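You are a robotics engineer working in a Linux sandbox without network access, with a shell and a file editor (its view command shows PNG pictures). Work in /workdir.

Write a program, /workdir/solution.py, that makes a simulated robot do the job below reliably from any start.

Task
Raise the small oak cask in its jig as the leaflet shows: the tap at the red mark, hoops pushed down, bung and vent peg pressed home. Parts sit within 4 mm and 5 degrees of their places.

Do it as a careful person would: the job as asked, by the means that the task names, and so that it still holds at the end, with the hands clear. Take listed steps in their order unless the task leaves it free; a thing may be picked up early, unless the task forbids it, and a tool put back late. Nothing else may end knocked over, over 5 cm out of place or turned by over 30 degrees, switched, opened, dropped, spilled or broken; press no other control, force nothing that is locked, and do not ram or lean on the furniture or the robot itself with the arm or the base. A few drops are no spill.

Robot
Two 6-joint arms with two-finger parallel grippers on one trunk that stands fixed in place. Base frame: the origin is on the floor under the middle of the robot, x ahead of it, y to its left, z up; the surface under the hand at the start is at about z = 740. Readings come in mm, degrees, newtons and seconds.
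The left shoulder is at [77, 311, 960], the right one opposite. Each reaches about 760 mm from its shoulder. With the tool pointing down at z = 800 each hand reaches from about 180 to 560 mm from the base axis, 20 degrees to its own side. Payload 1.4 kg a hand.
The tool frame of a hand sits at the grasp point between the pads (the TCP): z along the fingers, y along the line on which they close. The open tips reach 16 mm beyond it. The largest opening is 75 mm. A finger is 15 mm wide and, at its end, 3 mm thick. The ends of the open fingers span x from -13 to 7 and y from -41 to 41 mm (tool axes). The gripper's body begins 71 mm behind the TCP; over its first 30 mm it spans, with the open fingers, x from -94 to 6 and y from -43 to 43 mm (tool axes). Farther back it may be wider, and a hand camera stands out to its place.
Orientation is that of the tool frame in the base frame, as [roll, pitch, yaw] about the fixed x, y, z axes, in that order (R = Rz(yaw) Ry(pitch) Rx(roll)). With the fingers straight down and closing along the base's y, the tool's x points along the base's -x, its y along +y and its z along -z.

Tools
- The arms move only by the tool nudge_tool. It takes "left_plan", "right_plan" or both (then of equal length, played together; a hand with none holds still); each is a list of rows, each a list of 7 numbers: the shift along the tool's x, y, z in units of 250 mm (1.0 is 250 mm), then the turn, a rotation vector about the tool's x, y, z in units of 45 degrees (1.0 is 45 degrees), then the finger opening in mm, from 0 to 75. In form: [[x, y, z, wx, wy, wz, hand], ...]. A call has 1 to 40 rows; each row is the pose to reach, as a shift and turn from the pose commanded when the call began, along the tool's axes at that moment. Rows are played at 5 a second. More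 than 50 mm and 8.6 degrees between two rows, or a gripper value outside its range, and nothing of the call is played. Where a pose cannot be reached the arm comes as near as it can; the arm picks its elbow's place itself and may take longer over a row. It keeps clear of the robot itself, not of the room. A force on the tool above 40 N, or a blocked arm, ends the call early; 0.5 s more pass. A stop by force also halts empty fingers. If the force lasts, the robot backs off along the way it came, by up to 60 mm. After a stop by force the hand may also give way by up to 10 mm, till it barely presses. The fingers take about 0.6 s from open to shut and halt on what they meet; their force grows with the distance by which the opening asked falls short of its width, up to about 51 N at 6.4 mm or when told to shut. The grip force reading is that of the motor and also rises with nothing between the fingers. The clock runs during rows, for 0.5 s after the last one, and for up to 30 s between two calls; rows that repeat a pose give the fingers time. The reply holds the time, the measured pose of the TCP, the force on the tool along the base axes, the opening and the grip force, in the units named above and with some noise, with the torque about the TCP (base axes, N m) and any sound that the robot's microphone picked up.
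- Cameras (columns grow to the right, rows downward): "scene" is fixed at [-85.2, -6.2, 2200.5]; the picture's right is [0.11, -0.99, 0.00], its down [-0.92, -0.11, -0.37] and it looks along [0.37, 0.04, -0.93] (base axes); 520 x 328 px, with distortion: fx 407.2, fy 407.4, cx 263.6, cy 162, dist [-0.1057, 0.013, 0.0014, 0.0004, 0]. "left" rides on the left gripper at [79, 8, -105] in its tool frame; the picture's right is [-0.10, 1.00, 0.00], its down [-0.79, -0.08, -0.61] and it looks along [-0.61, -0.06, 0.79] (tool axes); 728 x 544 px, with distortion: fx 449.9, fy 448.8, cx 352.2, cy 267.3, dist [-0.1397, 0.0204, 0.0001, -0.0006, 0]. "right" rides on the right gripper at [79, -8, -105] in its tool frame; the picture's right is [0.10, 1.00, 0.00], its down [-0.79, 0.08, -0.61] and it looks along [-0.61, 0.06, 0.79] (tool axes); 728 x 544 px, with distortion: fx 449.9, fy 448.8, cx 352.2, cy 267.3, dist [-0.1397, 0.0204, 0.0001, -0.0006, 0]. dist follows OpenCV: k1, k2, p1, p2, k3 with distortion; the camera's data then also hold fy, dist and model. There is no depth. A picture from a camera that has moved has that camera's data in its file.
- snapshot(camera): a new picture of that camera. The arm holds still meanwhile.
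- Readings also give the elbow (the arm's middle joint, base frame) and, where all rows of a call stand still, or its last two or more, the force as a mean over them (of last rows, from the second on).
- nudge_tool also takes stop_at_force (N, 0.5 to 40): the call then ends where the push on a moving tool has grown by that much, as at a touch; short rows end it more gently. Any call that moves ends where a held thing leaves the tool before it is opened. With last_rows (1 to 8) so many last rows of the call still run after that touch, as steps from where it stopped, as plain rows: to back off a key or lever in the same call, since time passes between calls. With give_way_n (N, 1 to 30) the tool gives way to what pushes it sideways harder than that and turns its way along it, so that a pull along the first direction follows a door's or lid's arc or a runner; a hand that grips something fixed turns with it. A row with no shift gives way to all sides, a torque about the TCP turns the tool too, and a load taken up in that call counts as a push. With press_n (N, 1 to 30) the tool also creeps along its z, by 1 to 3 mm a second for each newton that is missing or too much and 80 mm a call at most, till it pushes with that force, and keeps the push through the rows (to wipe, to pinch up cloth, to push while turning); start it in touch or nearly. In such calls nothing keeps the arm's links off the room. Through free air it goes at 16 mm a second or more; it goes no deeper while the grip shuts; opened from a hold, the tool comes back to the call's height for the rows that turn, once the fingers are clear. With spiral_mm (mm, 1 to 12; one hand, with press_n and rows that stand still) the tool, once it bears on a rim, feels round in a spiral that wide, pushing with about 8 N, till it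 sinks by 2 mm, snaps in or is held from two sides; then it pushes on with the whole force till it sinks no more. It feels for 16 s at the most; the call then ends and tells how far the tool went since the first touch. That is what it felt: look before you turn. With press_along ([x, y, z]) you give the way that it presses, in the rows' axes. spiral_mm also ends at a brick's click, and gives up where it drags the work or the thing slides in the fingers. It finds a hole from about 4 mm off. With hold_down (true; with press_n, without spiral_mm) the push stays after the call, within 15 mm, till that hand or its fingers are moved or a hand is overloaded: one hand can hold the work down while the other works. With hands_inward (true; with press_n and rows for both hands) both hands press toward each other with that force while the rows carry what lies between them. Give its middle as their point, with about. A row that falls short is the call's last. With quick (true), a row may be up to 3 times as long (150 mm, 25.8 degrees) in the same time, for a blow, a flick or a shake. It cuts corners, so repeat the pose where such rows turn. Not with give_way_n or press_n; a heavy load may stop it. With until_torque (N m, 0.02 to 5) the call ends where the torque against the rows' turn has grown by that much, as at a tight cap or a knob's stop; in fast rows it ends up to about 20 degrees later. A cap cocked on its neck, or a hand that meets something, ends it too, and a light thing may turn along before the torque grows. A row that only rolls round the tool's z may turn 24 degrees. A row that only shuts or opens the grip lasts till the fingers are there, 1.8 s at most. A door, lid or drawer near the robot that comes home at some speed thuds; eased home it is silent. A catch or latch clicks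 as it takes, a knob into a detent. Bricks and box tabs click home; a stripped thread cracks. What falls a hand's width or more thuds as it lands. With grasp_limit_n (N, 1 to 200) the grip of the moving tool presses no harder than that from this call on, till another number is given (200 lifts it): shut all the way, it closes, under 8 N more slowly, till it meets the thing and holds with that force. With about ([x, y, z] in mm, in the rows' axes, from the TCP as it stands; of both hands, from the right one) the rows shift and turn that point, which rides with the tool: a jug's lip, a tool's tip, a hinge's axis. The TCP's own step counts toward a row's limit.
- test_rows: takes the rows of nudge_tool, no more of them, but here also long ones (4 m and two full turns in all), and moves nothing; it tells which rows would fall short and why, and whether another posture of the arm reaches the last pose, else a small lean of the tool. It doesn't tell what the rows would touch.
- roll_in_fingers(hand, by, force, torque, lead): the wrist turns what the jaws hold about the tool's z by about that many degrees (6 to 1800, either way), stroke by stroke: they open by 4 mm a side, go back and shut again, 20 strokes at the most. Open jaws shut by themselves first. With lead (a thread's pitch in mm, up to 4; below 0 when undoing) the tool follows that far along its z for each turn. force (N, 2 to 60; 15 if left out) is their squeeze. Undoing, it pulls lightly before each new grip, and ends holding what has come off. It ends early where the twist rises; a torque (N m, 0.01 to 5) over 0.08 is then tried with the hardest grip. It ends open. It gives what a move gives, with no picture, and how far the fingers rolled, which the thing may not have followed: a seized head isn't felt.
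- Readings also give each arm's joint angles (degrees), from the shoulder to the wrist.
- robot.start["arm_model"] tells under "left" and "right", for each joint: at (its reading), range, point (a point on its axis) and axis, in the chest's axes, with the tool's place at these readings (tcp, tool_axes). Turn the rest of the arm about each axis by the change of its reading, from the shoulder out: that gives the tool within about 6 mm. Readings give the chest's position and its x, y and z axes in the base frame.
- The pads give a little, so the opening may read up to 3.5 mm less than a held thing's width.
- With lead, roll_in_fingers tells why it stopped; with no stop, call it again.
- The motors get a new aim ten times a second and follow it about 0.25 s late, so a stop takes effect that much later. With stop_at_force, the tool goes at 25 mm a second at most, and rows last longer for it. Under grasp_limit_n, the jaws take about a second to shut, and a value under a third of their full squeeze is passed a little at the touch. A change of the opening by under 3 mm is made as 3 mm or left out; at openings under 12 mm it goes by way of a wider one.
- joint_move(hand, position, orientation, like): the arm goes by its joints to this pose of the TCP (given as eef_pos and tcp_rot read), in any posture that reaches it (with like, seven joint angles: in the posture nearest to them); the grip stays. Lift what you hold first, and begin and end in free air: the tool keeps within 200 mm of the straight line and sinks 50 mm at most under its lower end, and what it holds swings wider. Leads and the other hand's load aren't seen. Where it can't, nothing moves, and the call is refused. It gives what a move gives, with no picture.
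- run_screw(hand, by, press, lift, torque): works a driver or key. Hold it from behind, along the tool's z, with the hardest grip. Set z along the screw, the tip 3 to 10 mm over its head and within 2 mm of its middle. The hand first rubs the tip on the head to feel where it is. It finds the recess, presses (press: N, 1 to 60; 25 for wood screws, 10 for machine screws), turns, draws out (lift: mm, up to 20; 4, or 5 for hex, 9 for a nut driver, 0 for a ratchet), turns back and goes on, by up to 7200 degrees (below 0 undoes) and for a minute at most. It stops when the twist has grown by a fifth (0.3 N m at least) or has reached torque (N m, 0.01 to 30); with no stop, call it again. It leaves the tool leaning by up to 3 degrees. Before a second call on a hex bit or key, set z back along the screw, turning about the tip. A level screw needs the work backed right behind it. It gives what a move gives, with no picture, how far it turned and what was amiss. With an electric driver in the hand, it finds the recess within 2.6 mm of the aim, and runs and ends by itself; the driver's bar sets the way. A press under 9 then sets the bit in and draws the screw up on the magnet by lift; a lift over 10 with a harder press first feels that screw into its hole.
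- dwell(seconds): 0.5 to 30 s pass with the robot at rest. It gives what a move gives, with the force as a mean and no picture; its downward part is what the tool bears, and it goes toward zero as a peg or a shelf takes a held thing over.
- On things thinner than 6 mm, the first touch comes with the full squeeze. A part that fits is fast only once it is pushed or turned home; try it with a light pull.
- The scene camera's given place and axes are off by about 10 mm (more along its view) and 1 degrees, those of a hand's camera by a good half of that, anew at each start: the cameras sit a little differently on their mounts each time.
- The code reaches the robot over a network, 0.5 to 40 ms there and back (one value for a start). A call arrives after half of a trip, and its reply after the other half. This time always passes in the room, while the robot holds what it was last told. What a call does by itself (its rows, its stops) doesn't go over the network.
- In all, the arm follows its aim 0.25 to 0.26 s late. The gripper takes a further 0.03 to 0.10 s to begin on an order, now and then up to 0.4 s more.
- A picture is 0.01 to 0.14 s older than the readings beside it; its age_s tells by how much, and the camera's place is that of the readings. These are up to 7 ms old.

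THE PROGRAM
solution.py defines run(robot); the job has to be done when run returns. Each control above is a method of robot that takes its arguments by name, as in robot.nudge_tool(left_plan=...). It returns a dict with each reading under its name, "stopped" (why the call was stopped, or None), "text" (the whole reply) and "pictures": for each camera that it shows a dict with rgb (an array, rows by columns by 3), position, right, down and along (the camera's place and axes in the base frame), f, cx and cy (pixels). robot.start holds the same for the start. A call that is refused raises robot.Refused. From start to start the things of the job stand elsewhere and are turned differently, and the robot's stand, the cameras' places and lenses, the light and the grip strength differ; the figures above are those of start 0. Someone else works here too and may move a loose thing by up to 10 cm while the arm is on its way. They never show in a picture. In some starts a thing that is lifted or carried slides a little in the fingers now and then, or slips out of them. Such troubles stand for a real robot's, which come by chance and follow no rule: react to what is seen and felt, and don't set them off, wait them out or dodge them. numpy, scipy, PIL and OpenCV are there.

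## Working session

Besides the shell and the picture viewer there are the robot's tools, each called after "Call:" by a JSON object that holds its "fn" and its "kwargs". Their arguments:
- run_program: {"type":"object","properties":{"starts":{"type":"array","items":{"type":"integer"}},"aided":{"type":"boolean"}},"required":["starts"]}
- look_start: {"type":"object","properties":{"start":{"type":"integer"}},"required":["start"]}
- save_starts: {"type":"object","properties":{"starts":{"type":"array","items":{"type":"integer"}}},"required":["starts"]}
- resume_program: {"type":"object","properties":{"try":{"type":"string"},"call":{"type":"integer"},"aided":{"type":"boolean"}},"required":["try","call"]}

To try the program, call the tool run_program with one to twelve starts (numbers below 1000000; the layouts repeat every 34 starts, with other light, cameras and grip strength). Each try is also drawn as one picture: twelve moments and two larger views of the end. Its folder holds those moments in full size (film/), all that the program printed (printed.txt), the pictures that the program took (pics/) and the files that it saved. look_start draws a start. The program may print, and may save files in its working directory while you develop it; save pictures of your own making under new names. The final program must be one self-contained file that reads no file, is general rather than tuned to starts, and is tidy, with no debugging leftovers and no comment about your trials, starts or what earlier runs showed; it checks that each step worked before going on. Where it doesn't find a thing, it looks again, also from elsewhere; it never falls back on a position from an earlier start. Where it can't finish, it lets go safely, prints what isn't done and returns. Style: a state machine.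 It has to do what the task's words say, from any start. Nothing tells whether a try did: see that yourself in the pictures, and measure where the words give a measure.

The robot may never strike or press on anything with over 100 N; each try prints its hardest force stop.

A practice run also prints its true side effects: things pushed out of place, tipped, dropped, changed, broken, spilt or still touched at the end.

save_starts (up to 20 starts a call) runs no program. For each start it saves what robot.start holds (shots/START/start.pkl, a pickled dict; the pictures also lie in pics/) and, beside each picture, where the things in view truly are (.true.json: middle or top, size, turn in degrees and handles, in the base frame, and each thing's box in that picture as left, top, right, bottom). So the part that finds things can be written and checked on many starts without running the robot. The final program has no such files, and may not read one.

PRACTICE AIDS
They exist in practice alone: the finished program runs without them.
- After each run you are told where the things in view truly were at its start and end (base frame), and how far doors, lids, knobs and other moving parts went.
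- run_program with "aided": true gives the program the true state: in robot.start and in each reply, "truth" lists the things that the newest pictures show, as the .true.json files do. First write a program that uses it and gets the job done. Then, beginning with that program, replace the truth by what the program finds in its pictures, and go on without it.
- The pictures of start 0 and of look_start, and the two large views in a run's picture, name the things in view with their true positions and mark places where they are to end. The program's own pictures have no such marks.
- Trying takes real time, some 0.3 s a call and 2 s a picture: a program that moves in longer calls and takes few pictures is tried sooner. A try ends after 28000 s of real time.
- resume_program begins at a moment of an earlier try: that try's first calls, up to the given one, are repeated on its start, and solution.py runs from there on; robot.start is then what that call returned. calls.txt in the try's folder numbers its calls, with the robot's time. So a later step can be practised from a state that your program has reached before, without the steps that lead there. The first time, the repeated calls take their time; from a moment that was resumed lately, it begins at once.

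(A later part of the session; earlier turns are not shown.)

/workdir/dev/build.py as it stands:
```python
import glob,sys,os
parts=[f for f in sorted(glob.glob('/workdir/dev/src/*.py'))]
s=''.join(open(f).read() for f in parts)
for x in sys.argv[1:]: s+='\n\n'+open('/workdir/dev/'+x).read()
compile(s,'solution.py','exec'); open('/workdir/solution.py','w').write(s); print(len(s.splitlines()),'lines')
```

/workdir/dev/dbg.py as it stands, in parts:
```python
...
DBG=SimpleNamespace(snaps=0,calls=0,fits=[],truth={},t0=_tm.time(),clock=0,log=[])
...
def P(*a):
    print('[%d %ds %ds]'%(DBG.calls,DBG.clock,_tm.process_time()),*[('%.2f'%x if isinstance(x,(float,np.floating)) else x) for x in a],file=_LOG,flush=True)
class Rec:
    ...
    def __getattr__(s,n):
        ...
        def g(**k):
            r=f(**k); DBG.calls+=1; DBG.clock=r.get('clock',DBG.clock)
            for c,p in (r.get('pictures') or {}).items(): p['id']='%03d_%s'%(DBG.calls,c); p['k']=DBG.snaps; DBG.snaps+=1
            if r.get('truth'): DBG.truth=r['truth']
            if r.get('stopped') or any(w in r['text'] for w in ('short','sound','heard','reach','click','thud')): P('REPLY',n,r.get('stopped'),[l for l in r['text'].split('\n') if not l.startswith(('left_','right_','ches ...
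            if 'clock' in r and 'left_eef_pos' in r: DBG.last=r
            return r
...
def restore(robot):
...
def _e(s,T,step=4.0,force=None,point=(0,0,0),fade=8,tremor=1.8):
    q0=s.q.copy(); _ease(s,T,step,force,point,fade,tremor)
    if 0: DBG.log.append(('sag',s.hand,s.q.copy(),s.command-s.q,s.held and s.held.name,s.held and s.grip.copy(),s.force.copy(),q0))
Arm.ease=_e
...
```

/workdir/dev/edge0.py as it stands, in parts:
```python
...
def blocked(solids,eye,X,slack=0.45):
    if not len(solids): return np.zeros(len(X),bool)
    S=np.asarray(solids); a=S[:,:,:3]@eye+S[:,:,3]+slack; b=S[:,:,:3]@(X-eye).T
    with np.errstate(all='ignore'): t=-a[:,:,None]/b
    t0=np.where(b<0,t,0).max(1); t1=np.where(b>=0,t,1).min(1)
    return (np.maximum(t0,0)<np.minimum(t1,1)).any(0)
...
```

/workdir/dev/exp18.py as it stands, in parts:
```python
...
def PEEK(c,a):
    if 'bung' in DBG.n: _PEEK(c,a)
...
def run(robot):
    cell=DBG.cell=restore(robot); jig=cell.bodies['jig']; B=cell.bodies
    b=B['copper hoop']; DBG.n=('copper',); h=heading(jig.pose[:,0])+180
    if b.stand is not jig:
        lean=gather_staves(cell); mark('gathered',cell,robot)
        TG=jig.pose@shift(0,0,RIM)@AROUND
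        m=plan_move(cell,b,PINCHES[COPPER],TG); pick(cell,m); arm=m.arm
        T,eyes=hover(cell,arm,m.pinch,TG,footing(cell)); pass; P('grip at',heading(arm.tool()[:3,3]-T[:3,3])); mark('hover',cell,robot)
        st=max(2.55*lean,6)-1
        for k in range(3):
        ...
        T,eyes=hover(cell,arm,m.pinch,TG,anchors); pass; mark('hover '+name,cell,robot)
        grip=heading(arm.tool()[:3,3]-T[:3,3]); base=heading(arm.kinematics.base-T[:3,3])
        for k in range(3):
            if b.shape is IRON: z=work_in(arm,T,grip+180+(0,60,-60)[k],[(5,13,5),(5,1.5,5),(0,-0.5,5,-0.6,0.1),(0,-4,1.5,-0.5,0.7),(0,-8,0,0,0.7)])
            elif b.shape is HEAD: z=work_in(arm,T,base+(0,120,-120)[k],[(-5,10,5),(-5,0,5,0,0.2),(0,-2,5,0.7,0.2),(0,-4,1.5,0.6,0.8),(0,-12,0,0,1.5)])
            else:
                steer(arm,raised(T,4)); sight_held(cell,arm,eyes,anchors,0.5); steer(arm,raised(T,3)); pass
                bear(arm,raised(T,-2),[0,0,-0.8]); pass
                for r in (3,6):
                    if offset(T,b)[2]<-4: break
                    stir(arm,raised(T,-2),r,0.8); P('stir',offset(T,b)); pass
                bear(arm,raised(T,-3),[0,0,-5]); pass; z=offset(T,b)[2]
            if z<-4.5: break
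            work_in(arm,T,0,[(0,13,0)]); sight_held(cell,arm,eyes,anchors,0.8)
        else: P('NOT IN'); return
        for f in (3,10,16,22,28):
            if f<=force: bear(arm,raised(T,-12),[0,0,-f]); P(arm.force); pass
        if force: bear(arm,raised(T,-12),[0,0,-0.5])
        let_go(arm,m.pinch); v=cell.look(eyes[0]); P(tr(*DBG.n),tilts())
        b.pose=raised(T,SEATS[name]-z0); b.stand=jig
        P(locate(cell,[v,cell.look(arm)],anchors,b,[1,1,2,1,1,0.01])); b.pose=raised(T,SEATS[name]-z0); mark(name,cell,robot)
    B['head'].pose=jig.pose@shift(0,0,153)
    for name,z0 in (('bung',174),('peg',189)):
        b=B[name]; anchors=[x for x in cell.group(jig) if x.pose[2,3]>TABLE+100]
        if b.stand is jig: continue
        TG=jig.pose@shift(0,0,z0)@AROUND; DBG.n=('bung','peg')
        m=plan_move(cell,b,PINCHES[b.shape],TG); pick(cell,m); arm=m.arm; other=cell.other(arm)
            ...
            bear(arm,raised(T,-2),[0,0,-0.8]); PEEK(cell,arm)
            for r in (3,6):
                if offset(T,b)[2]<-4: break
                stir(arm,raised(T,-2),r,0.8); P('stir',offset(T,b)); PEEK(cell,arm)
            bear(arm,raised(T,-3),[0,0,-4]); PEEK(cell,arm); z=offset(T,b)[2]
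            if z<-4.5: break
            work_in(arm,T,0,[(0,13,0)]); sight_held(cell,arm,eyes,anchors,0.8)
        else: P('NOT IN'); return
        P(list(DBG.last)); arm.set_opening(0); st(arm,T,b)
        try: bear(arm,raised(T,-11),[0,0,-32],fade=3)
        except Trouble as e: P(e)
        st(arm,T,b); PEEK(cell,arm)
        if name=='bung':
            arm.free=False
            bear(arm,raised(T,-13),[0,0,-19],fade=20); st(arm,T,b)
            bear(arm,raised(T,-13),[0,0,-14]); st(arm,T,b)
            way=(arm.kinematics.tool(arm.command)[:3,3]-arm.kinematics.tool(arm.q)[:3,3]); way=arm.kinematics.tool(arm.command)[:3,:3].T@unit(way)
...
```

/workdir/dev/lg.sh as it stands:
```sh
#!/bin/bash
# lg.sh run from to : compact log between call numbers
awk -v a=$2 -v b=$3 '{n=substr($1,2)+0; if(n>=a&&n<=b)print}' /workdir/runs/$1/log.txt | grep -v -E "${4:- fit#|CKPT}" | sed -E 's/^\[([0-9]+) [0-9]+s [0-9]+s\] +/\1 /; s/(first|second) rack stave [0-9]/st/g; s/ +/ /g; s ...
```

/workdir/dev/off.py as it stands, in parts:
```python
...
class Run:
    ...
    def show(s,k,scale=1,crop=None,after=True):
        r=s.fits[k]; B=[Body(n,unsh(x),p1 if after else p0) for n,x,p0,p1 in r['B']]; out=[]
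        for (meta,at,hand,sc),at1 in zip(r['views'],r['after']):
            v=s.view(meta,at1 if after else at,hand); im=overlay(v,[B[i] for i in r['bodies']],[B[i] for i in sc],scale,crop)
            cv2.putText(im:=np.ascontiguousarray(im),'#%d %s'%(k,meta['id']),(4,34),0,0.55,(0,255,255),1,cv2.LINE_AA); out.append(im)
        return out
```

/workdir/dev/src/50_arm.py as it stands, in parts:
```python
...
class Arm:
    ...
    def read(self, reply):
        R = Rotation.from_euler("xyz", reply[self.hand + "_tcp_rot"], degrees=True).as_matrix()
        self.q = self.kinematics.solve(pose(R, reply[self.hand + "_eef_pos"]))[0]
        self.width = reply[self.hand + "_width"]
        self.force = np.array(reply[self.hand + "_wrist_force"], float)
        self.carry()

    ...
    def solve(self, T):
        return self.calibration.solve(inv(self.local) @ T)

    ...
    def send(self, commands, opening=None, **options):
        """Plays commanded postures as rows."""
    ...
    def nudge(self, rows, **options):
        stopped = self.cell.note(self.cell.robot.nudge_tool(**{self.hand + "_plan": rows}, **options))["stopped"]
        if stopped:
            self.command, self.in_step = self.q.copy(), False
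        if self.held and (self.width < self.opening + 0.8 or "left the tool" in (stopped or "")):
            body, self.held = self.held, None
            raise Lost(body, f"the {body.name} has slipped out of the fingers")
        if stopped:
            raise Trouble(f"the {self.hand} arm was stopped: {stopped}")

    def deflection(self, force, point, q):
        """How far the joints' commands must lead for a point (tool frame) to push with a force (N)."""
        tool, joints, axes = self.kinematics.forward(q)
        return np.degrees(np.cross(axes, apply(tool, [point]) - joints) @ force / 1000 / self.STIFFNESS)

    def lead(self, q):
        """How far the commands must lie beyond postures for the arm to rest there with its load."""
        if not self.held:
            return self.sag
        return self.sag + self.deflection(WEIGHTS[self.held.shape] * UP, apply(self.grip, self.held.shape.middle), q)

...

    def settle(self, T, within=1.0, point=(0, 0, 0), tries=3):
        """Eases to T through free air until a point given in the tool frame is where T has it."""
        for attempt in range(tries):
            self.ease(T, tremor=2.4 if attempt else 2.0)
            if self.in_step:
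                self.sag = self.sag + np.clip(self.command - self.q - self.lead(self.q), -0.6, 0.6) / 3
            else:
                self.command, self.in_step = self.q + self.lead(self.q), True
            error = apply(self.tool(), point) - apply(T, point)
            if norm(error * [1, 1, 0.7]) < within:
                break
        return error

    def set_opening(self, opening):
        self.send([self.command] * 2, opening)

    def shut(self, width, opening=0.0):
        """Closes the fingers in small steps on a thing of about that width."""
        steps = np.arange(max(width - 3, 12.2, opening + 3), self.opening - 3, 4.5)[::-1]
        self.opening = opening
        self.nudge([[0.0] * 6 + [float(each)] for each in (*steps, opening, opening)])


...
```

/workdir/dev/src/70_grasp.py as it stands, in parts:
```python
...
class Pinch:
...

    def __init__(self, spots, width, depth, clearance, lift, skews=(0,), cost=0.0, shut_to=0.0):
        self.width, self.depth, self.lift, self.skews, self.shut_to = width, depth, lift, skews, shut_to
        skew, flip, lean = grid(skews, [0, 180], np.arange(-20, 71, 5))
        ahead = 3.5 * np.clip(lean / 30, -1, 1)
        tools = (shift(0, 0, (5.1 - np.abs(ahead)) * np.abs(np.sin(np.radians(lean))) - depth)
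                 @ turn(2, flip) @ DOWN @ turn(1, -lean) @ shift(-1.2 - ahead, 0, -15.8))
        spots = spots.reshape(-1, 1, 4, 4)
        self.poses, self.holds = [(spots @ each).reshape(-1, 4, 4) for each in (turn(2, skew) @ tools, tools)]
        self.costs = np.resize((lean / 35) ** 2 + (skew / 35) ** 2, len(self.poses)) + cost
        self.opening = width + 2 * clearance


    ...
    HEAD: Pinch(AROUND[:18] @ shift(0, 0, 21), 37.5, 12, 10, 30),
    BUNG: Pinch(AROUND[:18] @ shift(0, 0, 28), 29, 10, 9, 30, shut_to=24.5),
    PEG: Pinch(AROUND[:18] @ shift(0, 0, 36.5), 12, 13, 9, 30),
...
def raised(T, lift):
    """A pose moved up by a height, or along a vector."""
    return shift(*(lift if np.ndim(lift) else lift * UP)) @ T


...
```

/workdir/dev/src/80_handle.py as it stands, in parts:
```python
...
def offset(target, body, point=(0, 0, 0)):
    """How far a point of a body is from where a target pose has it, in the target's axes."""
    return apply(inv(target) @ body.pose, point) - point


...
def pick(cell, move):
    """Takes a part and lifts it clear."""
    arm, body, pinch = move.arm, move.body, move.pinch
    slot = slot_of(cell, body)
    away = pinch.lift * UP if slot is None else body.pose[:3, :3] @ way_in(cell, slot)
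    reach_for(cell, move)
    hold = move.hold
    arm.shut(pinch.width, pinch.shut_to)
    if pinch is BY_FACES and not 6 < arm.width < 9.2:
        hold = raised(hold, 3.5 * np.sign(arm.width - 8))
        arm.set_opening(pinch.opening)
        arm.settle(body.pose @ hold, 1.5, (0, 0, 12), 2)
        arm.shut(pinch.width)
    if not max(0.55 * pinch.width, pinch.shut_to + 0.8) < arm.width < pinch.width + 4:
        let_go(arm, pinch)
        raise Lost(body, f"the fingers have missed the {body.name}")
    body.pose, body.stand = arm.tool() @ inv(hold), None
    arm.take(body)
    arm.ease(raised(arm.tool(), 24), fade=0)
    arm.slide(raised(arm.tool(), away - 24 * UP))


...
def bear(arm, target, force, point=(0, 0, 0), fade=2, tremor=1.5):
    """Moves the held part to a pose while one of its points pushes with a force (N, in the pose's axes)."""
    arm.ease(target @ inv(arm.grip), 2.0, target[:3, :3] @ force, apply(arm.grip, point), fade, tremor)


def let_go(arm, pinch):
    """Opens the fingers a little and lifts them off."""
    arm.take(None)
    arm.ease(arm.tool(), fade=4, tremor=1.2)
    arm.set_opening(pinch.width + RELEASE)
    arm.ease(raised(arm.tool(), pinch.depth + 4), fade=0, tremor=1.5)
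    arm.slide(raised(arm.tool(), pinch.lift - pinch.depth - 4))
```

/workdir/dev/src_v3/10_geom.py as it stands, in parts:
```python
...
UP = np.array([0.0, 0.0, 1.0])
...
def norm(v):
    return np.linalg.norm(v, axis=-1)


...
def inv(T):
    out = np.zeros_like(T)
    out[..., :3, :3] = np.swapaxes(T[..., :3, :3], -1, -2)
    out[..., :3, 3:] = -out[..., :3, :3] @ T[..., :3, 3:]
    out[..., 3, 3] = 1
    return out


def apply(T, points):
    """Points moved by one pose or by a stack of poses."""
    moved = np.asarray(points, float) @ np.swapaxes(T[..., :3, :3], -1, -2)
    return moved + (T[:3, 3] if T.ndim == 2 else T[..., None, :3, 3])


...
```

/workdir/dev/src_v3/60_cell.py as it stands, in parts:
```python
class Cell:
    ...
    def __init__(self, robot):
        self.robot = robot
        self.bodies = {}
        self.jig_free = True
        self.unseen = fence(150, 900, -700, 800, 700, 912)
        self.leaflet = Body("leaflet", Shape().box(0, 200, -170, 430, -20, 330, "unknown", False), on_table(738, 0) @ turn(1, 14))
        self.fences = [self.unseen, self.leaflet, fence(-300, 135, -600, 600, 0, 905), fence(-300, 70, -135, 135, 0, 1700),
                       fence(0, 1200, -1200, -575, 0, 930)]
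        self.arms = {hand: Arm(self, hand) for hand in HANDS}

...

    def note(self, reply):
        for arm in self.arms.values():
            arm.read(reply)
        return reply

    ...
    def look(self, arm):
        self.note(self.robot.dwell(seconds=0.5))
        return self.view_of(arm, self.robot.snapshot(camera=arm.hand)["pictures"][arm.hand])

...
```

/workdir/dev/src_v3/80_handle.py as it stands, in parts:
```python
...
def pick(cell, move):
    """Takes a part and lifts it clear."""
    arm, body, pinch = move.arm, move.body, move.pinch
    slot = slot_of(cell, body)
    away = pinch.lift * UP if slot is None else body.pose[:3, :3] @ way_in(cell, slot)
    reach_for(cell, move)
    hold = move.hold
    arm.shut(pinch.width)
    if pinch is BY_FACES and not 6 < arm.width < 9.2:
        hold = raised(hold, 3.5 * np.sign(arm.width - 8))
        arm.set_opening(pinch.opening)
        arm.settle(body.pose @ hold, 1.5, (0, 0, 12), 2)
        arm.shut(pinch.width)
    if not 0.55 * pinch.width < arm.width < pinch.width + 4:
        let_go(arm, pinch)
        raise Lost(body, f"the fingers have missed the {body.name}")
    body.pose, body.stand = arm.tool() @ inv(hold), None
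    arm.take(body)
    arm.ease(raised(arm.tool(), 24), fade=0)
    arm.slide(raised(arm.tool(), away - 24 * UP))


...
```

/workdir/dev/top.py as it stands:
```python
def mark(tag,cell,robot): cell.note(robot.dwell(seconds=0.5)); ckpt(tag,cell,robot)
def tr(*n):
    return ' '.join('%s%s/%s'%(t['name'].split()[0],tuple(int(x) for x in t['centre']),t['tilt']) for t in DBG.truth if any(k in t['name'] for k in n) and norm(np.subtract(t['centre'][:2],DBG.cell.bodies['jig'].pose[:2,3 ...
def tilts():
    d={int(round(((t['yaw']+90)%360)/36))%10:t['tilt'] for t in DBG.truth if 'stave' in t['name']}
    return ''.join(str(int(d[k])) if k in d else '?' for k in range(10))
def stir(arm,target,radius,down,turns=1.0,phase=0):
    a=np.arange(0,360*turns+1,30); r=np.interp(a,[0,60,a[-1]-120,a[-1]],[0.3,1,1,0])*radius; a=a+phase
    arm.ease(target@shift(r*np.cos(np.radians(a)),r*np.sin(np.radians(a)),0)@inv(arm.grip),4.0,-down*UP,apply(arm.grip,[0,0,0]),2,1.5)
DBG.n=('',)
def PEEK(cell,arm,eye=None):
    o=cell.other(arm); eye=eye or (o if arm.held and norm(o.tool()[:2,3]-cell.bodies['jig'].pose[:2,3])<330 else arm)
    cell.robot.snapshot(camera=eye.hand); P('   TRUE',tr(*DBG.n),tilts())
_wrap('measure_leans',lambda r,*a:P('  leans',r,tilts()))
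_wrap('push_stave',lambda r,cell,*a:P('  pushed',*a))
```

```bash
cd /workdir/dev; r=$(ls ../runs | tail -1); echo $r; ./lg.sh $r 547 9999 ' fit#|steer|locate (copper|second|head)' 260| head -120; grep -A22 "clock:" ../runs/$r/log.txt | grep -v "^\[" | cut -c1-300
```

```text
036_start14
548 leans [5.8 0.2 0. 0.4 1.8 0.4 0. 0. 0.8 0.6] 6000100000
549 CKPT gathered
557 reached copper hoop right lean 40 skew 0 err [1.1 0.3 0.7]
560 picked copper hoop right w 1.90 q [-2.9 38.7 91.8 8.1 4.8 4.8]
563 watch from [-78.7 206.1 113.1]
573 grip at -57.70
574 CKPT hover
577 bear [-0. 0. 0.] -> [1.9 -0.4 163.6] [-8. 0.1] 50.50 w 1.60
578 bear [-0. 0. -0.2] -> [3.2 -0.5 160.1] [-2.8 0.2] 50.20 w 1.60
579 bear [-0. 0. -0.3] -> [2.8 -0.3 149.4] [0.2 0.4] 50.10 w 1.60
580 bear [-0. 0. -0.3] -> [4.3 1.3 145.] [1.8 0.1] 49.90 w 1.60
581 bear [-0. 0. -0.5] -> [3.6 0.3 141.5] [5.7 -0.1] 50.10 w 1.20
583 LOW -33.68
588 watch from [-79. -233.3 161.3]
590 DOWN? [106.8 107.3 107.8 108.8 109.8] [0.9 1. 1. 1.2 0.9] copper(488, 91, 855)/0 1001210000
591 CKPT copper
600 reached second iron hoop left lean 40 skew 0 err [1.3 0.6 4.1]
603 picked second iron hoop left w 1.60 q [12. 64.5 41.1 37.9 18.5 28.9]
606 watch from [-77.8 -212.4 138.]
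617 CKPT hover second iron hoop
621 bear [-0.3 -0.5 -0.1] -> [-0.5 -2.4 166.3] [4.2 2.9] -30.40 w 1.60
622 bear [-0.2 -0.4 -0.7] -> [-2.5 -1.5 157.9] [2.5 0.9] -30.40 w 1.60
623 bear [0. 0. -0.7] -> [-1.4 -0.5 156.5] [0.6 -0.2] -30.10 w 1.60
629 iron(488, 92, 895)/0 1001110001
631 True
632 CKPT second iron hoop
641 reached head right lean 40 skew 0 err [1.1 0.3 0.4]
644 picked head right w 36.60 q [24.3 51.3 67.7 19.6 2.9 2.7]
647 watch from [-218.1 74. 124.]
658 CKPT hover head
660 bear [-0. -0. -0.2] -> [3.4 2. 162.7] [-3.5 -3.1] 19.90 w 36.60
661 bear [-0.6 -0.3 -0.2] -> [-2. -2.9 158.6] [-2.8 -2.8] 19.90 w 36.60
662 bear [-0.6 -0.2 -0.8] -> [-2.3 -2.5 155.8] [-0.2 -0.3] 19.80 w 36.60
663 bear [-0. -0. -1.5] -> [-2.1 -1.2 151.6] [0.4 0.2] 19.90 w 36.60
664 bear [0. 0. -3.] -> [-2.2 -1. 151.3] [0.8 0.1] 19.70 w 36.60
664 [1.1 -0.1 2.6]
665 bear [0. 0. -0.5] -> [-1. -1.3 152.3] [0.4 0.2] 20.10 w 36.60
671 cask(488, 90, 903)/1 1000000000
673 True
674 CKPT head
678 locate bung True
682 locate bung True
684 reached bung right lean 40 skew 0 err [0.8 -0.1 0.9]
685 REPLY nudge_tool stopped in row 6 (right hand): the held thing left the tool; the commanded pose is now the measured one ["right joints allow a turn about the tool's z of: [190.0, -50.0]", 'stopped in row 6 (right hand): the held thing left the tool; the c
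```

```bash
cd /workdir/dev; python - <<'E'
s=open('src/70_grasp.py').read()
s=s.replace("cost=0.0, shut_to=0.0):\n        self.width, self.depth, self.lift, self.skews, self.shut_to = width, depth, lift, skews, shut_to",
"cost=0.0, squeeze=200):\n        self.width, self.depth, self.lift, self.skews, self.squeeze = width, depth, lift, skews, squeeze")
s=s.replace("shut_to=24.5","squeeze=16")
open('src/70_grasp.py','w').write(s)
s=open('src/80_handle.py').read()
s=s.replace("arm.shut(pinch.width, pinch.shut_to)","arm.shut(pinch.width, squeeze=pinch.squeeze)")
s=s.replace("if not max(0.55 * pinch.width, pinch.shut_to + 0.8) < arm.width","if not 0.55 * pinch.width < arm.width")
open('src/80_handle.py','w').write(s)
s=open('src/50_arm.py').read()
s=s.replace("(self.width < self.opening + 0.8 or","(self.width < 0.8 or")
s=s.replace("def shut(self, width, opening=0.0):","def shut(self, width, opening=0.0, squeeze=200):")
s=s.replace("for each in (*steps, opening, opening)])","for each in (*steps, opening, opening)], grasp_limit_n=squeeze)")
open('src/50_arm.py','w').write(s)
s=open('exp18.py').read()
s=s.replace("arm.set_opening(0);","arm.shut(m.pinch.width);")
open('exp18.py','w').write(s)
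E
python build.py dbg.py top.py exp18.py
```

```text
2281 lines
```

Call:
{"fn": "resume_program", "kwargs": {"try": "024_start14", "call": 534, "aided": true}}

```text
start 14: the program ran to its end; ended at 1472 s after 183 calls; force stops 0; side effects: cask bung is still touched; picture: runs/037_start14/film.png
truly, at the start (base frame, mm): tap stave middle [350.0, -60.0, 821.0], turned -76.0 degrees; oak stave middle [376.0, -107.0, 821.0], turned -76.0 degrees; oak stave middle [389.0, -157.0, 821.0], turned -76.0 degrees; oak stave middle [402.0, -208.0, 821.0], turned -76.0 degrees; oak stave middle [415.0, -258.0, 821.0], turned -76.0 degrees; oak stave middle [399.0, 483.0, 821.0], turned -67.0 degrees; oak stave middle [419.0, 435.0, 821.0], turned -67.0 degrees; oak stave middle [441.0, 387.0, 821.0], turned -67.0 degrees; oak stave middle [460.0, 339.0, 821.0], turned -67.0 degrees; oak stave middle [480.0, 291.0, 821.0], turned -67.0 degrees; iron hoop middle [635.0, 286.0, 750.0], turned -78.0 degrees; iron hoop middle [690.0, 451.0, 750.0], turned -89.0 degrees; copper hoop middle [575.0, -271.0, 748.0], turned -80.0 degrees; cask bottom middle [646.0, 72.0, 751.0], turned -91.0 degrees; cask head middle [592.0, -75.0, 750.0], turned -64.0 degrees; rubber bung middle [355.0, -424.0, 761.0], turned -90.0 degrees
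truly, at the end (base frame, mm): tap stave middle [414.0, 92.0, 830.0], turned -92.0 degrees; oak stave middle [469.0, 32.0, 830.0], turned -19.0 degrees; oak stave middle [440.0, 127.0, 830.0], turned -126.0 degrees; oak stave middle [507.0, 31.0, 830.0], turned 17.0 degrees; oak stave middle [539.0, 54.0, 830.0], turned 54.0 degrees; oak stave middle [551.0, 91.0, 830.0], turned 91.0 degrees; oak stave middle [539.0, 127.0, 830.0], turned 127.0 degrees; oak stave middle [508.0, 149.0, 830.0], turned 162.0 degrees; oak stave middle [470.0, 149.0, 830.0], turned -162.0 degrees; oak stave middle [439.0, 55.0, 830.0], turned -55.0 degrees; iron hoop middle [490.0, 90.0, 765.0], turned -123.0 degrees; iron hoop middle [489.0, 90.0, 895.0], turned -117.0 degrees; copper hoop middle [489.0, 90.0, 855.0], turned -32.0 degrees; cask bottom middle [490.0, 90.0, 780.0], turned -90.0 degrees; cask head middle [489.0, 89.0, 903.0], turned -43.0 degrees; rubber bung middle [489.0, 89.0, 923.0], turned -73.0 degrees
CRASH TypeError("'numpy.float64' object is not callable")
```

```bash
cd /workdir/dev; r=$(ls ../runs | tail -1); echo $r; ./lg.sh $r 547 675 ' fit#|steer|locate|watch|reached|picked|bear' 160;  ./lg.sh $r 676 9999 ' fit#' 260| head -120; grep -A22 "clock:" ../runs/$r/log.txt | grep -v "^\[" | cut -c1-300
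```

```text
037_start14
548 leans [5.4 0.2 0. 0.8 2.2 0.6 0. 0. 0.8 0.4] 6000100000
549 CKPT gathered
573 grip at -58.22
574 CKPT hover
583 LOW -31.09
590 DOWN? [107.3 107.3 107.8 107.8 107.8] [0.8 0.9 1.1 0.9 0.6] copper(489, 90, 855)/0 1000110001
591 CKPT copper
615 CKPT hover second iron hoop
626 iron(488, 90, 895)/0 1200110000
628 True
629 CKPT second iron hoop
655 CKPT hover head
661 [-0.5 -0.8 2.8]
668 cask(488, 90, 903)/1 1100000000
670 True
671 CKPT head
679 locate bung True
682 reached bung right lean 40 skew 0 err [1.7 -0.6 1.2]
685 picked bung right w 26.40 q [-35.3 11.7 123.7 23.3 -34.3 -59.7]
687 watch from [-215.7 74.9 116.]
691 locate bung True [1.7 -1.3 201.5] [-1.3 1.1] 10.00
693 steer [-1.6 -3.9 -6.6]
697 locate bung True [-3.2 -6.5 181.] [-0. 0.5] 10.00
698 TRUE rubber(485, 83, 934)/2 1100000000
699 CKPT hover bung
702 steer [-0.1 -1.4 -3.4]
706 locate bung True [-0.9 -0.9 176.] [0.3 0.5] 9.90
709 steer [1.8 0.6 6.6]
710 TRUE rubber(491, 91, 938)/1 1100000000
711 bear [0. 0. -0.8] -> [-0.6 -0.2 170.6] [0. 0.2] 10.10 w 28.20
712 TRUE rubber(489, 89, 923)/3 0000000000
713 stir [0.3 -2.2 -4.]
714 TRUE rubber(489, 89, 923)/3 1100000000
715 bear [0. 0. -4.] -> [-0.7 -1.5 168.6] [0.4 0.4] 10.10 w 28.20
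716 TRUE rubber(489, 89, 923)/3 1100000000
716 ['stopped', 'text', 'clock', 'left_eef_pos', 'left_tcp_rot', 'left_wrist_force', 'left_moment', 'left_width', 'left_grasp_force', 'left_joint angles', 'left_elbow', 'right_eef_pos', 'right_tcp_rot', 'right_wrist_force', 'right_moment', 'right_width', 'righ
```

```bash
cd /workdir/dev; sed -i 's/\bst(arm/show(arm/g' exp18.py; grep -c "show(arm" exp18.py; python build.py dbg.py top.py exp18.py; python -m pyflakes ../solution.py 2>&1 | head
```

```text
8
2281 lines
python3.13: No module named pyflakes
```

Call:
{"fn": "resume_program", "kwargs": {"try": "037_start14", "call": 671, "aided": true}}

```text
start 14: the program ran to its end; ended at 1425 s after 15 calls; force stops 0; side effects: none; picture: runs/038_start14/film.png
truly, at the start (base frame, mm): tap stave middle [350.0, -60.0, 821.0], turned -76.0 degrees; oak stave middle [376.0, -107.0, 821.0], turned -76.0 degrees; oak stave middle [389.0, -157.0, 821.0], turned -76.0 degrees; oak stave middle [402.0, -208.0, 821.0], turned -76.0 degrees; oak stave middle [415.0, -258.0, 821.0], turned -76.0 degrees; oak stave middle [399.0, 483.0, 821.0], turned -67.0 degrees; oak stave middle [419.0, 435.0, 821.0], turned -67.0 degrees; oak stave middle [441.0, 387.0, 821.0], turned -67.0 degrees; oak stave middle [460.0, 339.0, 821.0], turned -67.0 degrees; oak stave middle [480.0, 291.0, 821.0], turned -67.0 degrees; iron hoop middle [635.0, 286.0, 750.0], turned -78.0 degrees; iron hoop middle [690.0, 451.0, 750.0], turned -89.0 degrees; copper hoop middle [575.0, -271.0, 748.0], turned -80.0 degrees; cask bottom middle [646.0, 72.0, 751.0], turned -91.0 degrees; cask head middle [592.0, -75.0, 750.0], turned -64.0 degrees; rubber bung middle [355.0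, -424.0, 761.0], turned -90.0 degrees
truly, at the end (base frame, mm): oak stave middle [507.0, 31.0, 830.0], turned 19.0 degrees; oak stave middle [539.0, 54.0, 830.0], turned 55.0 degrees; oak stave middle [551.0, 91.0, 830.0], turned 90.0 degrees; oak stave middle [538.0, 127.0, 830.0], turned 126.0 degrees; oak stave middle [508.0, 149.0, 830.0], turned 161.0 degrees; oak stave middle [470.0, 149.0, 830.0], turned -163.0 degrees; iron hoop middle [489.0, 90.0, 765.0], turned -123.0 degrees; iron hoop middle [488.0, 90.0, 895.0], turned -118.0 degrees; copper hoop middle [489.0, 90.0, 855.0], turned -31.0 degrees; cask head middle [488.0, 90.0, 903.0], turned -44.0 degrees; rubber bung middle [225.0, -504.0, 753.0], turned -99.0 degrees; vent peg middle [405.0, -423.0, 766.0], turned -89.0 degrees; bung holder middle [380.0, -424.0, 750.0], turned 1.0 degrees; stave holder middle [444.0, 386.0, 753.0], turned -68.0 degrees; stave holder middle [393.0, -156.0, 753.0], turned -76.0 degrees; name shield middle [400.0, -770.0, 770.0], turned -95.0 degrees
CRASH Lost('the bung has slipped out of the fingers')
```

```bash
cd /workdir/dev; r=$(ls ../runs | tail -1); echo $r; ./lg.sh $r 0 9999 ' fit#' 260| head -120; grep -A22 "clock:" ../runs/$r/log.txt | grep -v "^\[" | cut -c1-300
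```

```text
038_start14
671 RESUME /workdir/runs/037_start14/ckpt_0671.pkl 1.94
675 locate bung True
679 locate bung True
682 reached bung right lean 40 skew 0 err [1.4 0.4 1.3]
685 picked bung right w 26.40 q [-35.1 12. 123.5 23.6 -34.6 -59.4]
686 REPLY nudge_tool stopped in row 13 (right hand): the held thing left the tool; the commanded pose is now the measured one ["right joints allow a turn about the tool's z of: [140.0, -110.0]", 'heard: thud', 'stopped in row 13 (right hand): the held thing le
Traceback (most recent call last):
 File "solution.py", line 2119, in run
 try: f(Rec(robot))
 ~^^^^^^^^^^^^
 File "solution.py", line 2254, in run
 T,eyes=hover(cell,arm,m.pinch,TG,anchors); PEEK(cell,arm); mark('hover '+name,cell,robot)
 ~~~~~^^^^^^^^^^^^^^^^^^^^^^^^^^^^^
 File "solution.py", line 2033, in hover
 target = bring(cell, arm, pinch, targets)
 File "solution.py", line 1836, in bring
 go(cell, arm, arm.calibration.solve(raised(targets[index], pinch.lift) @ inv(arm.grip))[0])
 ~~^^^^^^^^^^^^^^^^^^^^^^^^^^^^^^^^^^^^^^^^^^^^^^^^^^^^^^^^^^^^^^^^^^^^^^^^^^^^^^^^^^^^^^^^^
 File "solution.py", line 1743, in go
 arm.travel(posture, opening)
 ~~~~~~~~~~^^^^^^^^^^^^^^^^^^
 File "solution.py", line 970, in travel
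 self.play(np.array(fine))
 ~~~~~~~~~^^^^^^^^^^^^^^^^
 File "solution.py", line 2173, in _p
 A=np.r_[[s.q],Q]; lead=s.lead(Q[-1]).copy(); _play(s,Q); DBG.log.append(('play',s.hand,A[-4:],s.q.copy(),lead,s.held and s.held.name))
 ~~~~~^^^^^
 File "solution.py", line 1032, in play
 self.send([*commands, commands[-1], aims[-1]])
 ~~~~~~~~~^^^^^^^^^^^^^^^^^^^^^^^^^^^^^^^^^^^^^
 File "solution.py", line 1003, in send
 self.nudge(np.c_[ways, np.full(len(part), self.opening)].tolist(), **options)
 ~~~~~~~~~~^^^^^^^^^^^^^^^^^^^^^^^^^^^^^^^^^^^^^^^^^^^^^^^^^^^^^^^^^^^^^^^^^^^
 File "solution.py", line 1011, in nudge
 raise Lost(body, f"the {body.name} has slipped out of the fingers")
<run_path>.Lost: the bung has slipped out of the fingers
```

```bash
cd /workdir/runs; for f in */log.txt */printed.txt; do grep -H -E "left the tool|thud|slipped|missed" $f | grep -v "^.*raise\|CRASH\|run_path" | sed -E 's/\["(right|left) joints[^]]*\]",//' | cut -c1-210; done | head -40; echo; for d in */; do n=$(grep -c "picked" $d/log.txt 2>/dev/null || true); [ -n "$n" ] && [ "$n" != 0 ] && echo -n "$d:$n "; done; echo; ls
```

```text
019_start0/log.txt:[100 234s 17s] REPLY nudge_tool stopped in row 10 (left hand): the held thing left the tool; the commanded pose is now the measured one  'stopped in row 10 (left hand): the held thing left th
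019_start14/log.txt:[213 476s 37s] REPLY nudge_tool stopped in row 8 (right hand): the held thing left the tool; the commanded pose is now the measured one  'stopped in row 8 (right hand): the held thing left t
022_start5/log.txt:[247 545s 52s] REPLY nudge_tool stopped in row 6 (right hand): the held thing left the tool; the commanded pose is now the measured one  'stopped in row 6 (right hand): the held thing left th
022_start5/log.txt:[247 545s 52s] TROUBLE the first rack stave 3 has slipped out of the fingers
024_start14/log.txt:[329 686s 62s] REPLY nudge_tool stopped in row 7 (left hand): the held thing left the tool; the commanded pose is now the measured one  'stopped in row 7 (left hand): the held thing left the
024_start14/log.txt:[329 686s 62s] LOST the first rack stave 1 has slipped out of the fingers {'name': 'oak stave', 'centre': [376.0, -108.0, 821.0], 'size': [43.0, 17.0, 150.0], 'yaw': -76.0, 'tilt': 2, 'foot_
024_start2/log.txt:[70 171s 22s] REPLY nudge_tool stopped in row 7 (left hand): the held thing left the tool; the commanded pose is now the measured one  'stopped in row 7 (left hand): the held thing left the t
036_start14/log.txt:[685 1416s 20s] REPLY nudge_tool stopped in row 6 (right hand): the held thing left the tool; the commanded pose is now the measured one  'stopped in row 6 (right hand): the held thing left 
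038_start14/log.txt:[686 1424s 1s] REPLY nudge_tool stopped in row 13 (right hand): the held thing left the tool; the commanded pose is now the measured one  'heard: thud', 'stopped in row 13 (right hand): the 

017_start0/:2 017_start2/:1 017_start5/:2 019_start0/:1 019_start14/:3 019_start5/:10 019_start9/:1 022_start0/:4 022_start1/:5 022_start13/:8 022_start14/:4 022_start2/:5 022_start5/:6 022_start9/:9 024_start0/:8 024_start13/:12 024_start14/:12 024_start9/:12 025_start14/:1 027_start14/:1 030_start14/:1 031_start14/:1 032_start14/:1 033_start14/:4 035_start14/:1 036_start14/:3 037_start14/:4 038_start14/:1 
002_start1
004_start0
005_start0
006_start0
007_start0
007_start4
008_start0
008_start1
008_start2
009_start0
009_start1
010_start0
011_start0
012_start1
013_start8
014_start0
014_start1
015_start0
015_start1
016_start0
016_start2
016_start5
017_start0
017_start2
017_start5
018_start0
019_start0
019_start14
019_start5
019_start9
020_start9
021_start9
022_start0
022_start1
022_start13
022_start14
022_start2
022_start5
022_start9
023_start0
024_start0
024_start1
024_start13
024_start14
024_start2
024_start9
025_start14
026_start14
027_start14
028_start14
029_start9
030_start14
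031_start14
032_start14
033_start14
034_start14
035_start14
036_start14
037_start14
038_start14
```

View /workdir/runs/038_start14/film.png

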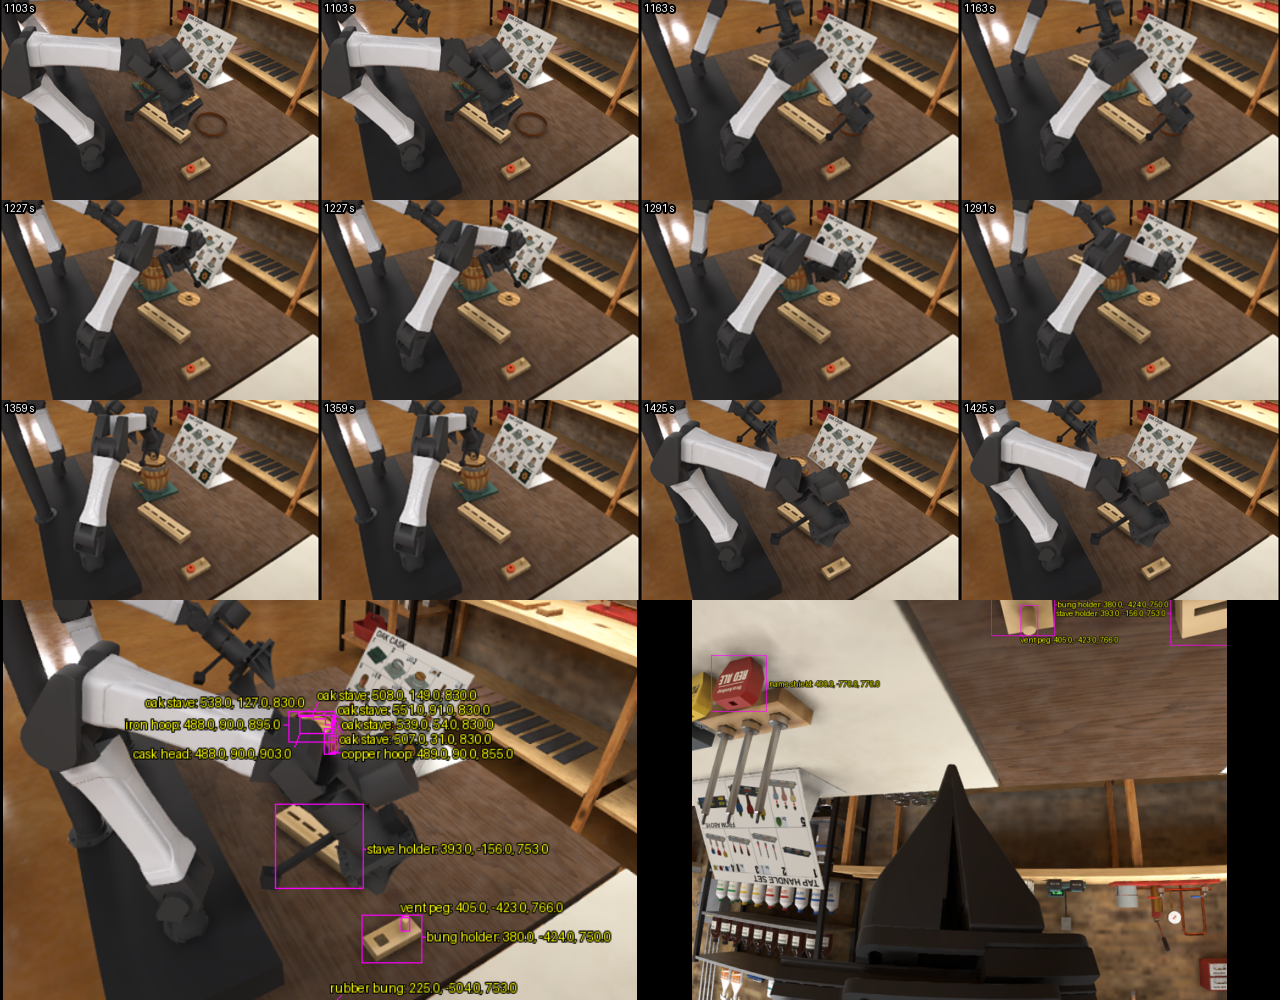

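```bash
cd /workdir/dev; ./lg.sh 019_start0 92 101 ' fit#' 130; echo; ./lg.sh 019_start14 203 214 ' fit#' 130; echo; ./lg.sh 022_start5 236 248 ' fit#' 130; echo; ./lg.sh 024_start14 322 340 ' fit#' 130; echo; ./lg.sh 024_start2 62 71 ' fit#' 130; grep -A25 Traceback ../runs/024_start2/log.txt | grep -E "^ +[a-z_]+.*\(" | head; tail -3 ../runs/034_start14/calls.txt; grep -v "nudge_tool$\|snapshot$\|dwell$" ../runs/034_start14/calls.txt | head
```

```text
100 REPLY nudge_tool stopped in row 10 (left hand): the held thing left the tool; the commanded pose is now the measured one ["lef

203 CKPT stave
203 MOVE st None -> 3 right 0 lean 35.00
213 REPLY nudge_tool stopped in row 8 (right hand): the held thing left the tool; the commanded pose is now the measured one ["rig

243 reached st right lean 40 skew 0 err [0.6 0.9 0.8]
246 picked st right w 7.80 q [47.7 44.6 43.1 71.2 37. 61.8]
247 REPLY nudge_tool stopped in row 6 (right hand): the held thing left the tool; the commanded pose is now the measured one ["rig
247 TROUBLE the st has slipped out of the fingers

322 locate st True
325 locate st True
327 reached st left lean 30 skew 0 err [-0.6 0.5 -0.5]
329 REPLY nudge_tool stopped in row 7 (left hand): the held thing left the tool; the commanded pose is now the measured one ["left
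329 LOST the st has slipped out of the fingers {'name': 'oak stave', 'centre': [376.0, -108.0, 821.0], 'size': [43.0, 17.0, 150.0]
334 locate st True
337 locate st True
340 reached st left lean 30 skew 0 err [-0. -0.2 0.1]

64 locate first iron hoop True
67 locate first iron hoop True
68 reached first iron hoop left lean 5 skew 0 err [0.6 0. 0.1]
70 REPLY nudge_tool stopped in row 7 (left hand): the held thing left the tool; the commanded pose is now the measured one ["left 
    try: f(Rec(robot))
    pick(cell,m)
    r=f(*a,**k); after(r,*a,**k); return r
    arm.ease(raised(arm.tool(), 24), fade=0)
    q0=s.q.copy(); _ease(s,T,step,force,point,fade,tremor)
    self.send(aims + (sizes * (-1) ** np.arange(len(sizes)))[:, None] * self.FRICTION * [1, 1, -1, 1, 1, 1])
    self.nudge(np.c_[ways, np.full(len(part), self.opening)].tolist(), **options)
    raise Lost(body, f"the {body.name} has slipped out of the fingers")
715 1407.0 s nudge_tool
716 1408.0 s dwell
717 1408.0 s snapshot
```

```bash
cd /workdir/dev; sed -i 's/squeeze=16/squeeze=30/' src/70_grasp.py; python build.py dbg.py top.py exp18.py
```

```text
2281 lines
```

Call:
{"fn": "resume_program", "kwargs": {"try": "037_start14", "call": 671, "aided": true}}

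```text
start 14: the program ran to its end; ended at 1486 s after 51 calls; force stops 0; side effects: cask bung is still touched; picture: runs/039_start14/film.png
truly, at the start (base frame, mm): tap stave middle [350.0, -60.0, 821.0], turned -76.0 degrees; oak stave middle [376.0, -107.0, 821.0], turned -76.0 degrees; oak stave middle [389.0, -157.0, 821.0], turned -76.0 degrees; oak stave middle [402.0, -208.0, 821.0], turned -76.0 degrees; oak stave middle [415.0, -258.0, 821.0], turned -76.0 degrees; oak stave middle [399.0, 483.0, 821.0], turned -67.0 degrees; oak stave middle [419.0, 435.0, 821.0], turned -67.0 degrees; oak stave middle [441.0, 387.0, 821.0], turned -67.0 degrees; oak stave middle [460.0, 339.0, 821.0], turned -67.0 degrees; oak stave middle [480.0, 291.0, 821.0], turned -67.0 degrees; iron hoop middle [635.0, 286.0, 750.0], turned -78.0 degrees; iron hoop middle [690.0, 451.0, 750.0], turned -89.0 degrees; copper hoop middle [575.0, -271.0, 748.0], turned -80.0 degrees; cask bottom middle [646.0, 72.0, 751.0], turned -91.0 degrees; cask head middle [592.0, -75.0, 750.0], turned -64.0 degrees; rubber bung middle [355.0, -424.0, 761.0], turned -90.0 degrees
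truly, at the end (base frame, mm): tap stave middle [415.0, 91.0, 830.0], turned -92.0 degrees; oak stave middle [470.0, 32.0, 830.0], turned -18.0 degrees; oak stave middle [440.0, 127.0, 830.0], turned -127.0 degrees; oak stave middle [508.0, 31.0, 830.0], turned 17.0 degrees; oak stave middle [541.0, 56.0, 830.0], turned 56.0 degrees; oak stave middle [552.0, 92.0, 830.0], turned 92.0 degrees; oak stave middle [539.0, 127.0, 830.0], turned 127.0 degrees; oak stave middle [509.0, 149.0, 830.0], turned 162.0 degrees; oak stave middle [471.0, 149.0, 830.0], turned -163.0 degrees; oak stave middle [440.0, 54.0, 830.0], turned -54.0 degrees; iron hoop middle [490.0, 90.0, 765.0], turned -123.0 degrees; iron hoop middle [490.0, 91.0, 895.0], turned -118.0 degrees; copper hoop middle [490.0, 90.0, 855.0], turned -31.0 degrees; cask bottom middle [490.0, 90.0, 780.0], turned -90.0 degrees; cask head middle [488.0, 90.0, 903.0], turned -41.0 degrees; rubber bung middle [490.0, 91.0, 915.0], turned -71.0 degrees
CRASH Trouble('the right arm was stopped: stopped in row 29 (right hand): the arm was blocked; the commanded pose is now the measured one')
```

```bash
cd /workdir/dev; r=$(ls ../runs | tail -1); echo $r; ./lg.sh $r 0 9999 ' fit#' 260| head -120; grep -A22 "clock:" ../runs/$r/log.txt | grep -v "^\[" | cut -c1-300
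```

```text
039_start14
671 RESUME /workdir/runs/037_start14/ckpt_0671.pkl 1.94
675 locate bung True
679 locate bung True
682 reached bung right lean 40 skew 0 err [2. 0. 1.2]
685 picked bung right w 24.20 q [-35. 11.8 123.8 23.3 -34.2 -59.5]
687 watch from [-215.4 74.7 117.2]
691 locate bung True [0.9 -5.3 200.] [-1.3 0.7] 10.10
693 steer [-0.8 -2.3 -4.9]
697 locate bung True [-3.5 -1.9 181.3] [-0.4 0.8] 9.80
698 TRUE rubber(485, 88, 934)/1 1100000000
699 CKPT hover bung
702 steer [-1. -1.6 -7.1]
706 locate bung True [0.2 -0.3 170.8] [-1.2 -2.2] 10.00
709 steer [3. 0.8 9.3]
710 TRUE rubber(491, 91, 941)/1 1010000000
711 bear [0. 0. -0.8] -> [-0.2 -0. 171.8] [0. -0.] 9.80 w 27.60
712 TRUE rubber(488, 89, 926)/0 1010000000
713 stir [-0.5 0.4 -3.7]
714 TRUE rubber(488, 90, 924)/1 1110010001
715 stir [-0.5 -0.1 -3.6]
716 TRUE rubber(488, 89, 924)/1 1111011001
717 bear [0. 0. -4.] -> [-1.2 -0. 168.6] [0.1 0.1] 10.00 w 27.60
718 TRUE rubber(488, 89, 924)/1 1110011000
718 ['stopped', 'text', 'clock', 'left_eef_pos', 'left_tcp_rot', 'left_wrist_force', 'left_moment', 'left_width', 'left_grasp_force', 'left_joint angles', 'left_elbow', 'right_eef_pos', 'right_tcp_rot', 'right_wrist_force', 'right_moment', 'right_width', 'righ
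719 st [-0.7 -0.6 -5.2] F [0.6 0.2 1.7] lead [-0. 1.3 0.2 3.1 -0.5 0.4] mm [-10.5 -7.8 -19.1] w 27.30
720 REPLY nudge_tool stopped in row 19 (right hand): the arm was blocked; the commanded pose is now the measured one ["right joints allow a turn about the tool's z of: [110.0, -120.0]", 'heard: snap', 'stops so far: 1', 'stopped in row 19 (right hand): the arm
720 the right arm was stopped: stopped in row 19 (right hand): the arm was blocked; the commanded pose is now the measured one
720 st [3.5 4.6 -14.6] F [-0.7 -0.7 0.7] lead [0. 0. 0. 0. 0. 0.] mm [0. 0. 0.] w 27.30
721 TRUE rubber(490, 91, 915)/9 0000000011
722 REPLY nudge_tool stopped in row 29 (right hand): the arm was blocked; the commanded pose is now the measured one ["right joints allow a turn about the tool's z of: [110.0, -120.0]", 'stops so far: 2', 'stopped in row 29 (right hand): the arm was blocked; t
Traceback (most recent call last):
 File "solution.py", line 2119, in run
 try: f(Rec(robot))
 ~^^^^^^^^^^^^
 File "solution.py", line 2271, in run
 bear(arm,raised(T,-13),[0,0,-19],fade=20); show(arm,T,b)
 ~~~~^^^^^^^^^^^^^^^^^^^^^^^^^^^^^^^^^^^^^
 File "solution.py", line 2152, in g
 r=f(*a,**k); after(r,*a,**k); return r
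 File "solution.py", line 1855, in bear
 arm.ease(target @ inv(arm.grip), 2.0, target[:3, :3] @ force, apply(arm.grip, point), fade, tremor)
 ~~~~~~~~^^^^^^^^^^^^^^^^^^^^^^^^^^^^^^^^^^^^^^^^^^^^^^^^^^^^^^^^^^^^^^^^^^^^^^^^^^^^^^^^^^^^^^^^^^^
 File "solution.py", line 2168, in _e
 q0=s.q.copy(); _ease(s,T,step,force,point,fade,tremor)
 ~~~~~^^^^^^^^^^^^^^^^^^^^^^^^^^^^^^^^^^
 File "solution.py", line 1051, in ease
 self.send(aims + (sizes * (-1) ** np.arange(len(sizes)))[:, None] * self.FRICTION * [1, 1, -1, 1, 1, 1])
 ~~~~~~~~~^^^^^^^^^^^^^^^^^^^^^^^^^^^^^^^^^^^^^^^^^^^^^^^^^^^^^^^^^^^^^^^^^^^^^^^^^^^^^^^^^^^^^^^^^^^^^^^
 File "solution.py", line 1003, in send
 self.nudge(np.c_[ways, np.full(len(part), self.opening)].tolist(), **options)
 ~~~~~~~~~~^^^^^^^^^^^^^^^^^^^^^^^^^^^^^^^^^^^^^^^^^^^^^^^^^^^^^^^^^^^^^^^^^^^
 File "solution.py", line 1013, in nudge
 raise Trouble(f"the {self.hand} arm was stopped: {stopped}")
<run_path>.Trouble: the right arm was stopped: stopped in row 29 (right hand): the arm was blocked; the commanded pose is now the measured one
```

```bash
cd /workdir/dev; grep "'stopped', 'text'" ../runs/039_start14/log.txt | cut -c250-700; python - <<'E'
s=open('src/50_arm.py').read()
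s=s.replace('''    def settle(self, T, within=1.0''','''    def thrust(self, T, force, point):
        """Builds up a hard push at a pose and takes it back in the same call, which would else end as blocked."""
        q, ramp = self.solve(T)[0], np.linspace(0.05, 1, int(norm(force) / 3) + 2)
        self.free, self.push = False, ramp[0] * force
        self.send(q + self.lead(q) + np.r_[ramp[1:], 1, 1, ramp[::-1], ramp[0]][:, None] * self.deflection(force, point, q))

    def settle(self, T, within=1.0''')
open('src/50_arm.py','w').write(s)
s=open('src/60_cell.py').read()
s=s.replace('''    def note(self, reply):
''','''    def note(self, reply):
        self.snapped = self.snapped or "snap" in reply["text"].partition("heard")[2]
''').replace("self.jig_free = True","self.jig_free, self.snapped = True, False")
open('src/60_cell.py','w').write(s)
s=open('dbg.py').read()
s=s.replace("if 0: DBG.log.append(('sag',s.hand,s.q.copy(),s.command-s.q,s.held and s.held.name,s.held and s.grip.copy(),s.force.copy(),q0))",
"DBG.log.append(('ease',DBG.calls,s.hand,q0,s.solve(np.reshape(T,(-1,4,4))[-1])[0],s.q.copy(),s.command.copy(),s.held and s.held.name,force,fade,tremor,s.sag.copy(),s.force.copy()))")
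s=s.replace("('short','sound','heard','reach','click','thud')","('short','heard')").replace("if not l.startswith(('left_','right_','chest','clock'))","if not l.startswith(('left','right','chest','clock','stop'))")
open('dbg.py','w').write(s)
s=open('exp18.py').read()
i=s.index("        P(list(DBG.last));"); j=s.index("        let_go(arm,m.pinch); v=cell.look(eyes[0]); P(tr(*DBG.n),tilts())",i)
s=s[:i]+"""        arm.shut(m.pinch.width); cell.snapped=False
        for f in (14,22,32):
            arm.thrust(raised(T,-11)@inv(arm.grip),-f*UP,apply(arm.grip,[0,0,0])); show(arm,T,b); PEEK(cell,arm)
            if cell.snapped: break
        bear(arm,raised(T,-13),[0,0,-0.5],fade=4); show(arm,T,b); PEEK(cell,arm)
"""+s[j:]
s=s.replace("cell=DBG.cell=restore(robot);","cell=DBG.cell=restore(robot); cell.snapped=False;")
s=s.replace("for r in (3,6):\n                if offset(T,b)[2]<-4: break\n                stir(arm,raised(T,-2),r,0.8); P('stir',offset(T,b)); PEEK(cell,arm)\n            bear(arm,raised(T,-3),[0,0,-4]); PEEK(cell,arm); z=offset(T,b)[2]\n            if z<-4.5: break",
"for r in (2.5,5):\n                if offset(T,b)[2]<-2.5: break\n                stir(arm,raised(T,-2),r,0.8); P('stir',offset(T,b)); PEEK(cell,arm)\n            bear(arm,raised(T,-3),[0,0,-4]); PEEK(cell,arm); z=offset(T,b)[2]\n            if z<-4: break")
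open('exp18.py','w').write(s)
E
grep -n "2.5,5" exp18.py; python build.py dbg.py top.py exp18.py
```

```text
, 'right_width', 'right_grasp_force', 'right_joint angles', 'right_elbow', "right joints allow a turn about the tool's z of", 'chest position', 'chest axes', 'truth', 'pictures']
65:            for r in (2.5,5):
2279 lines
```

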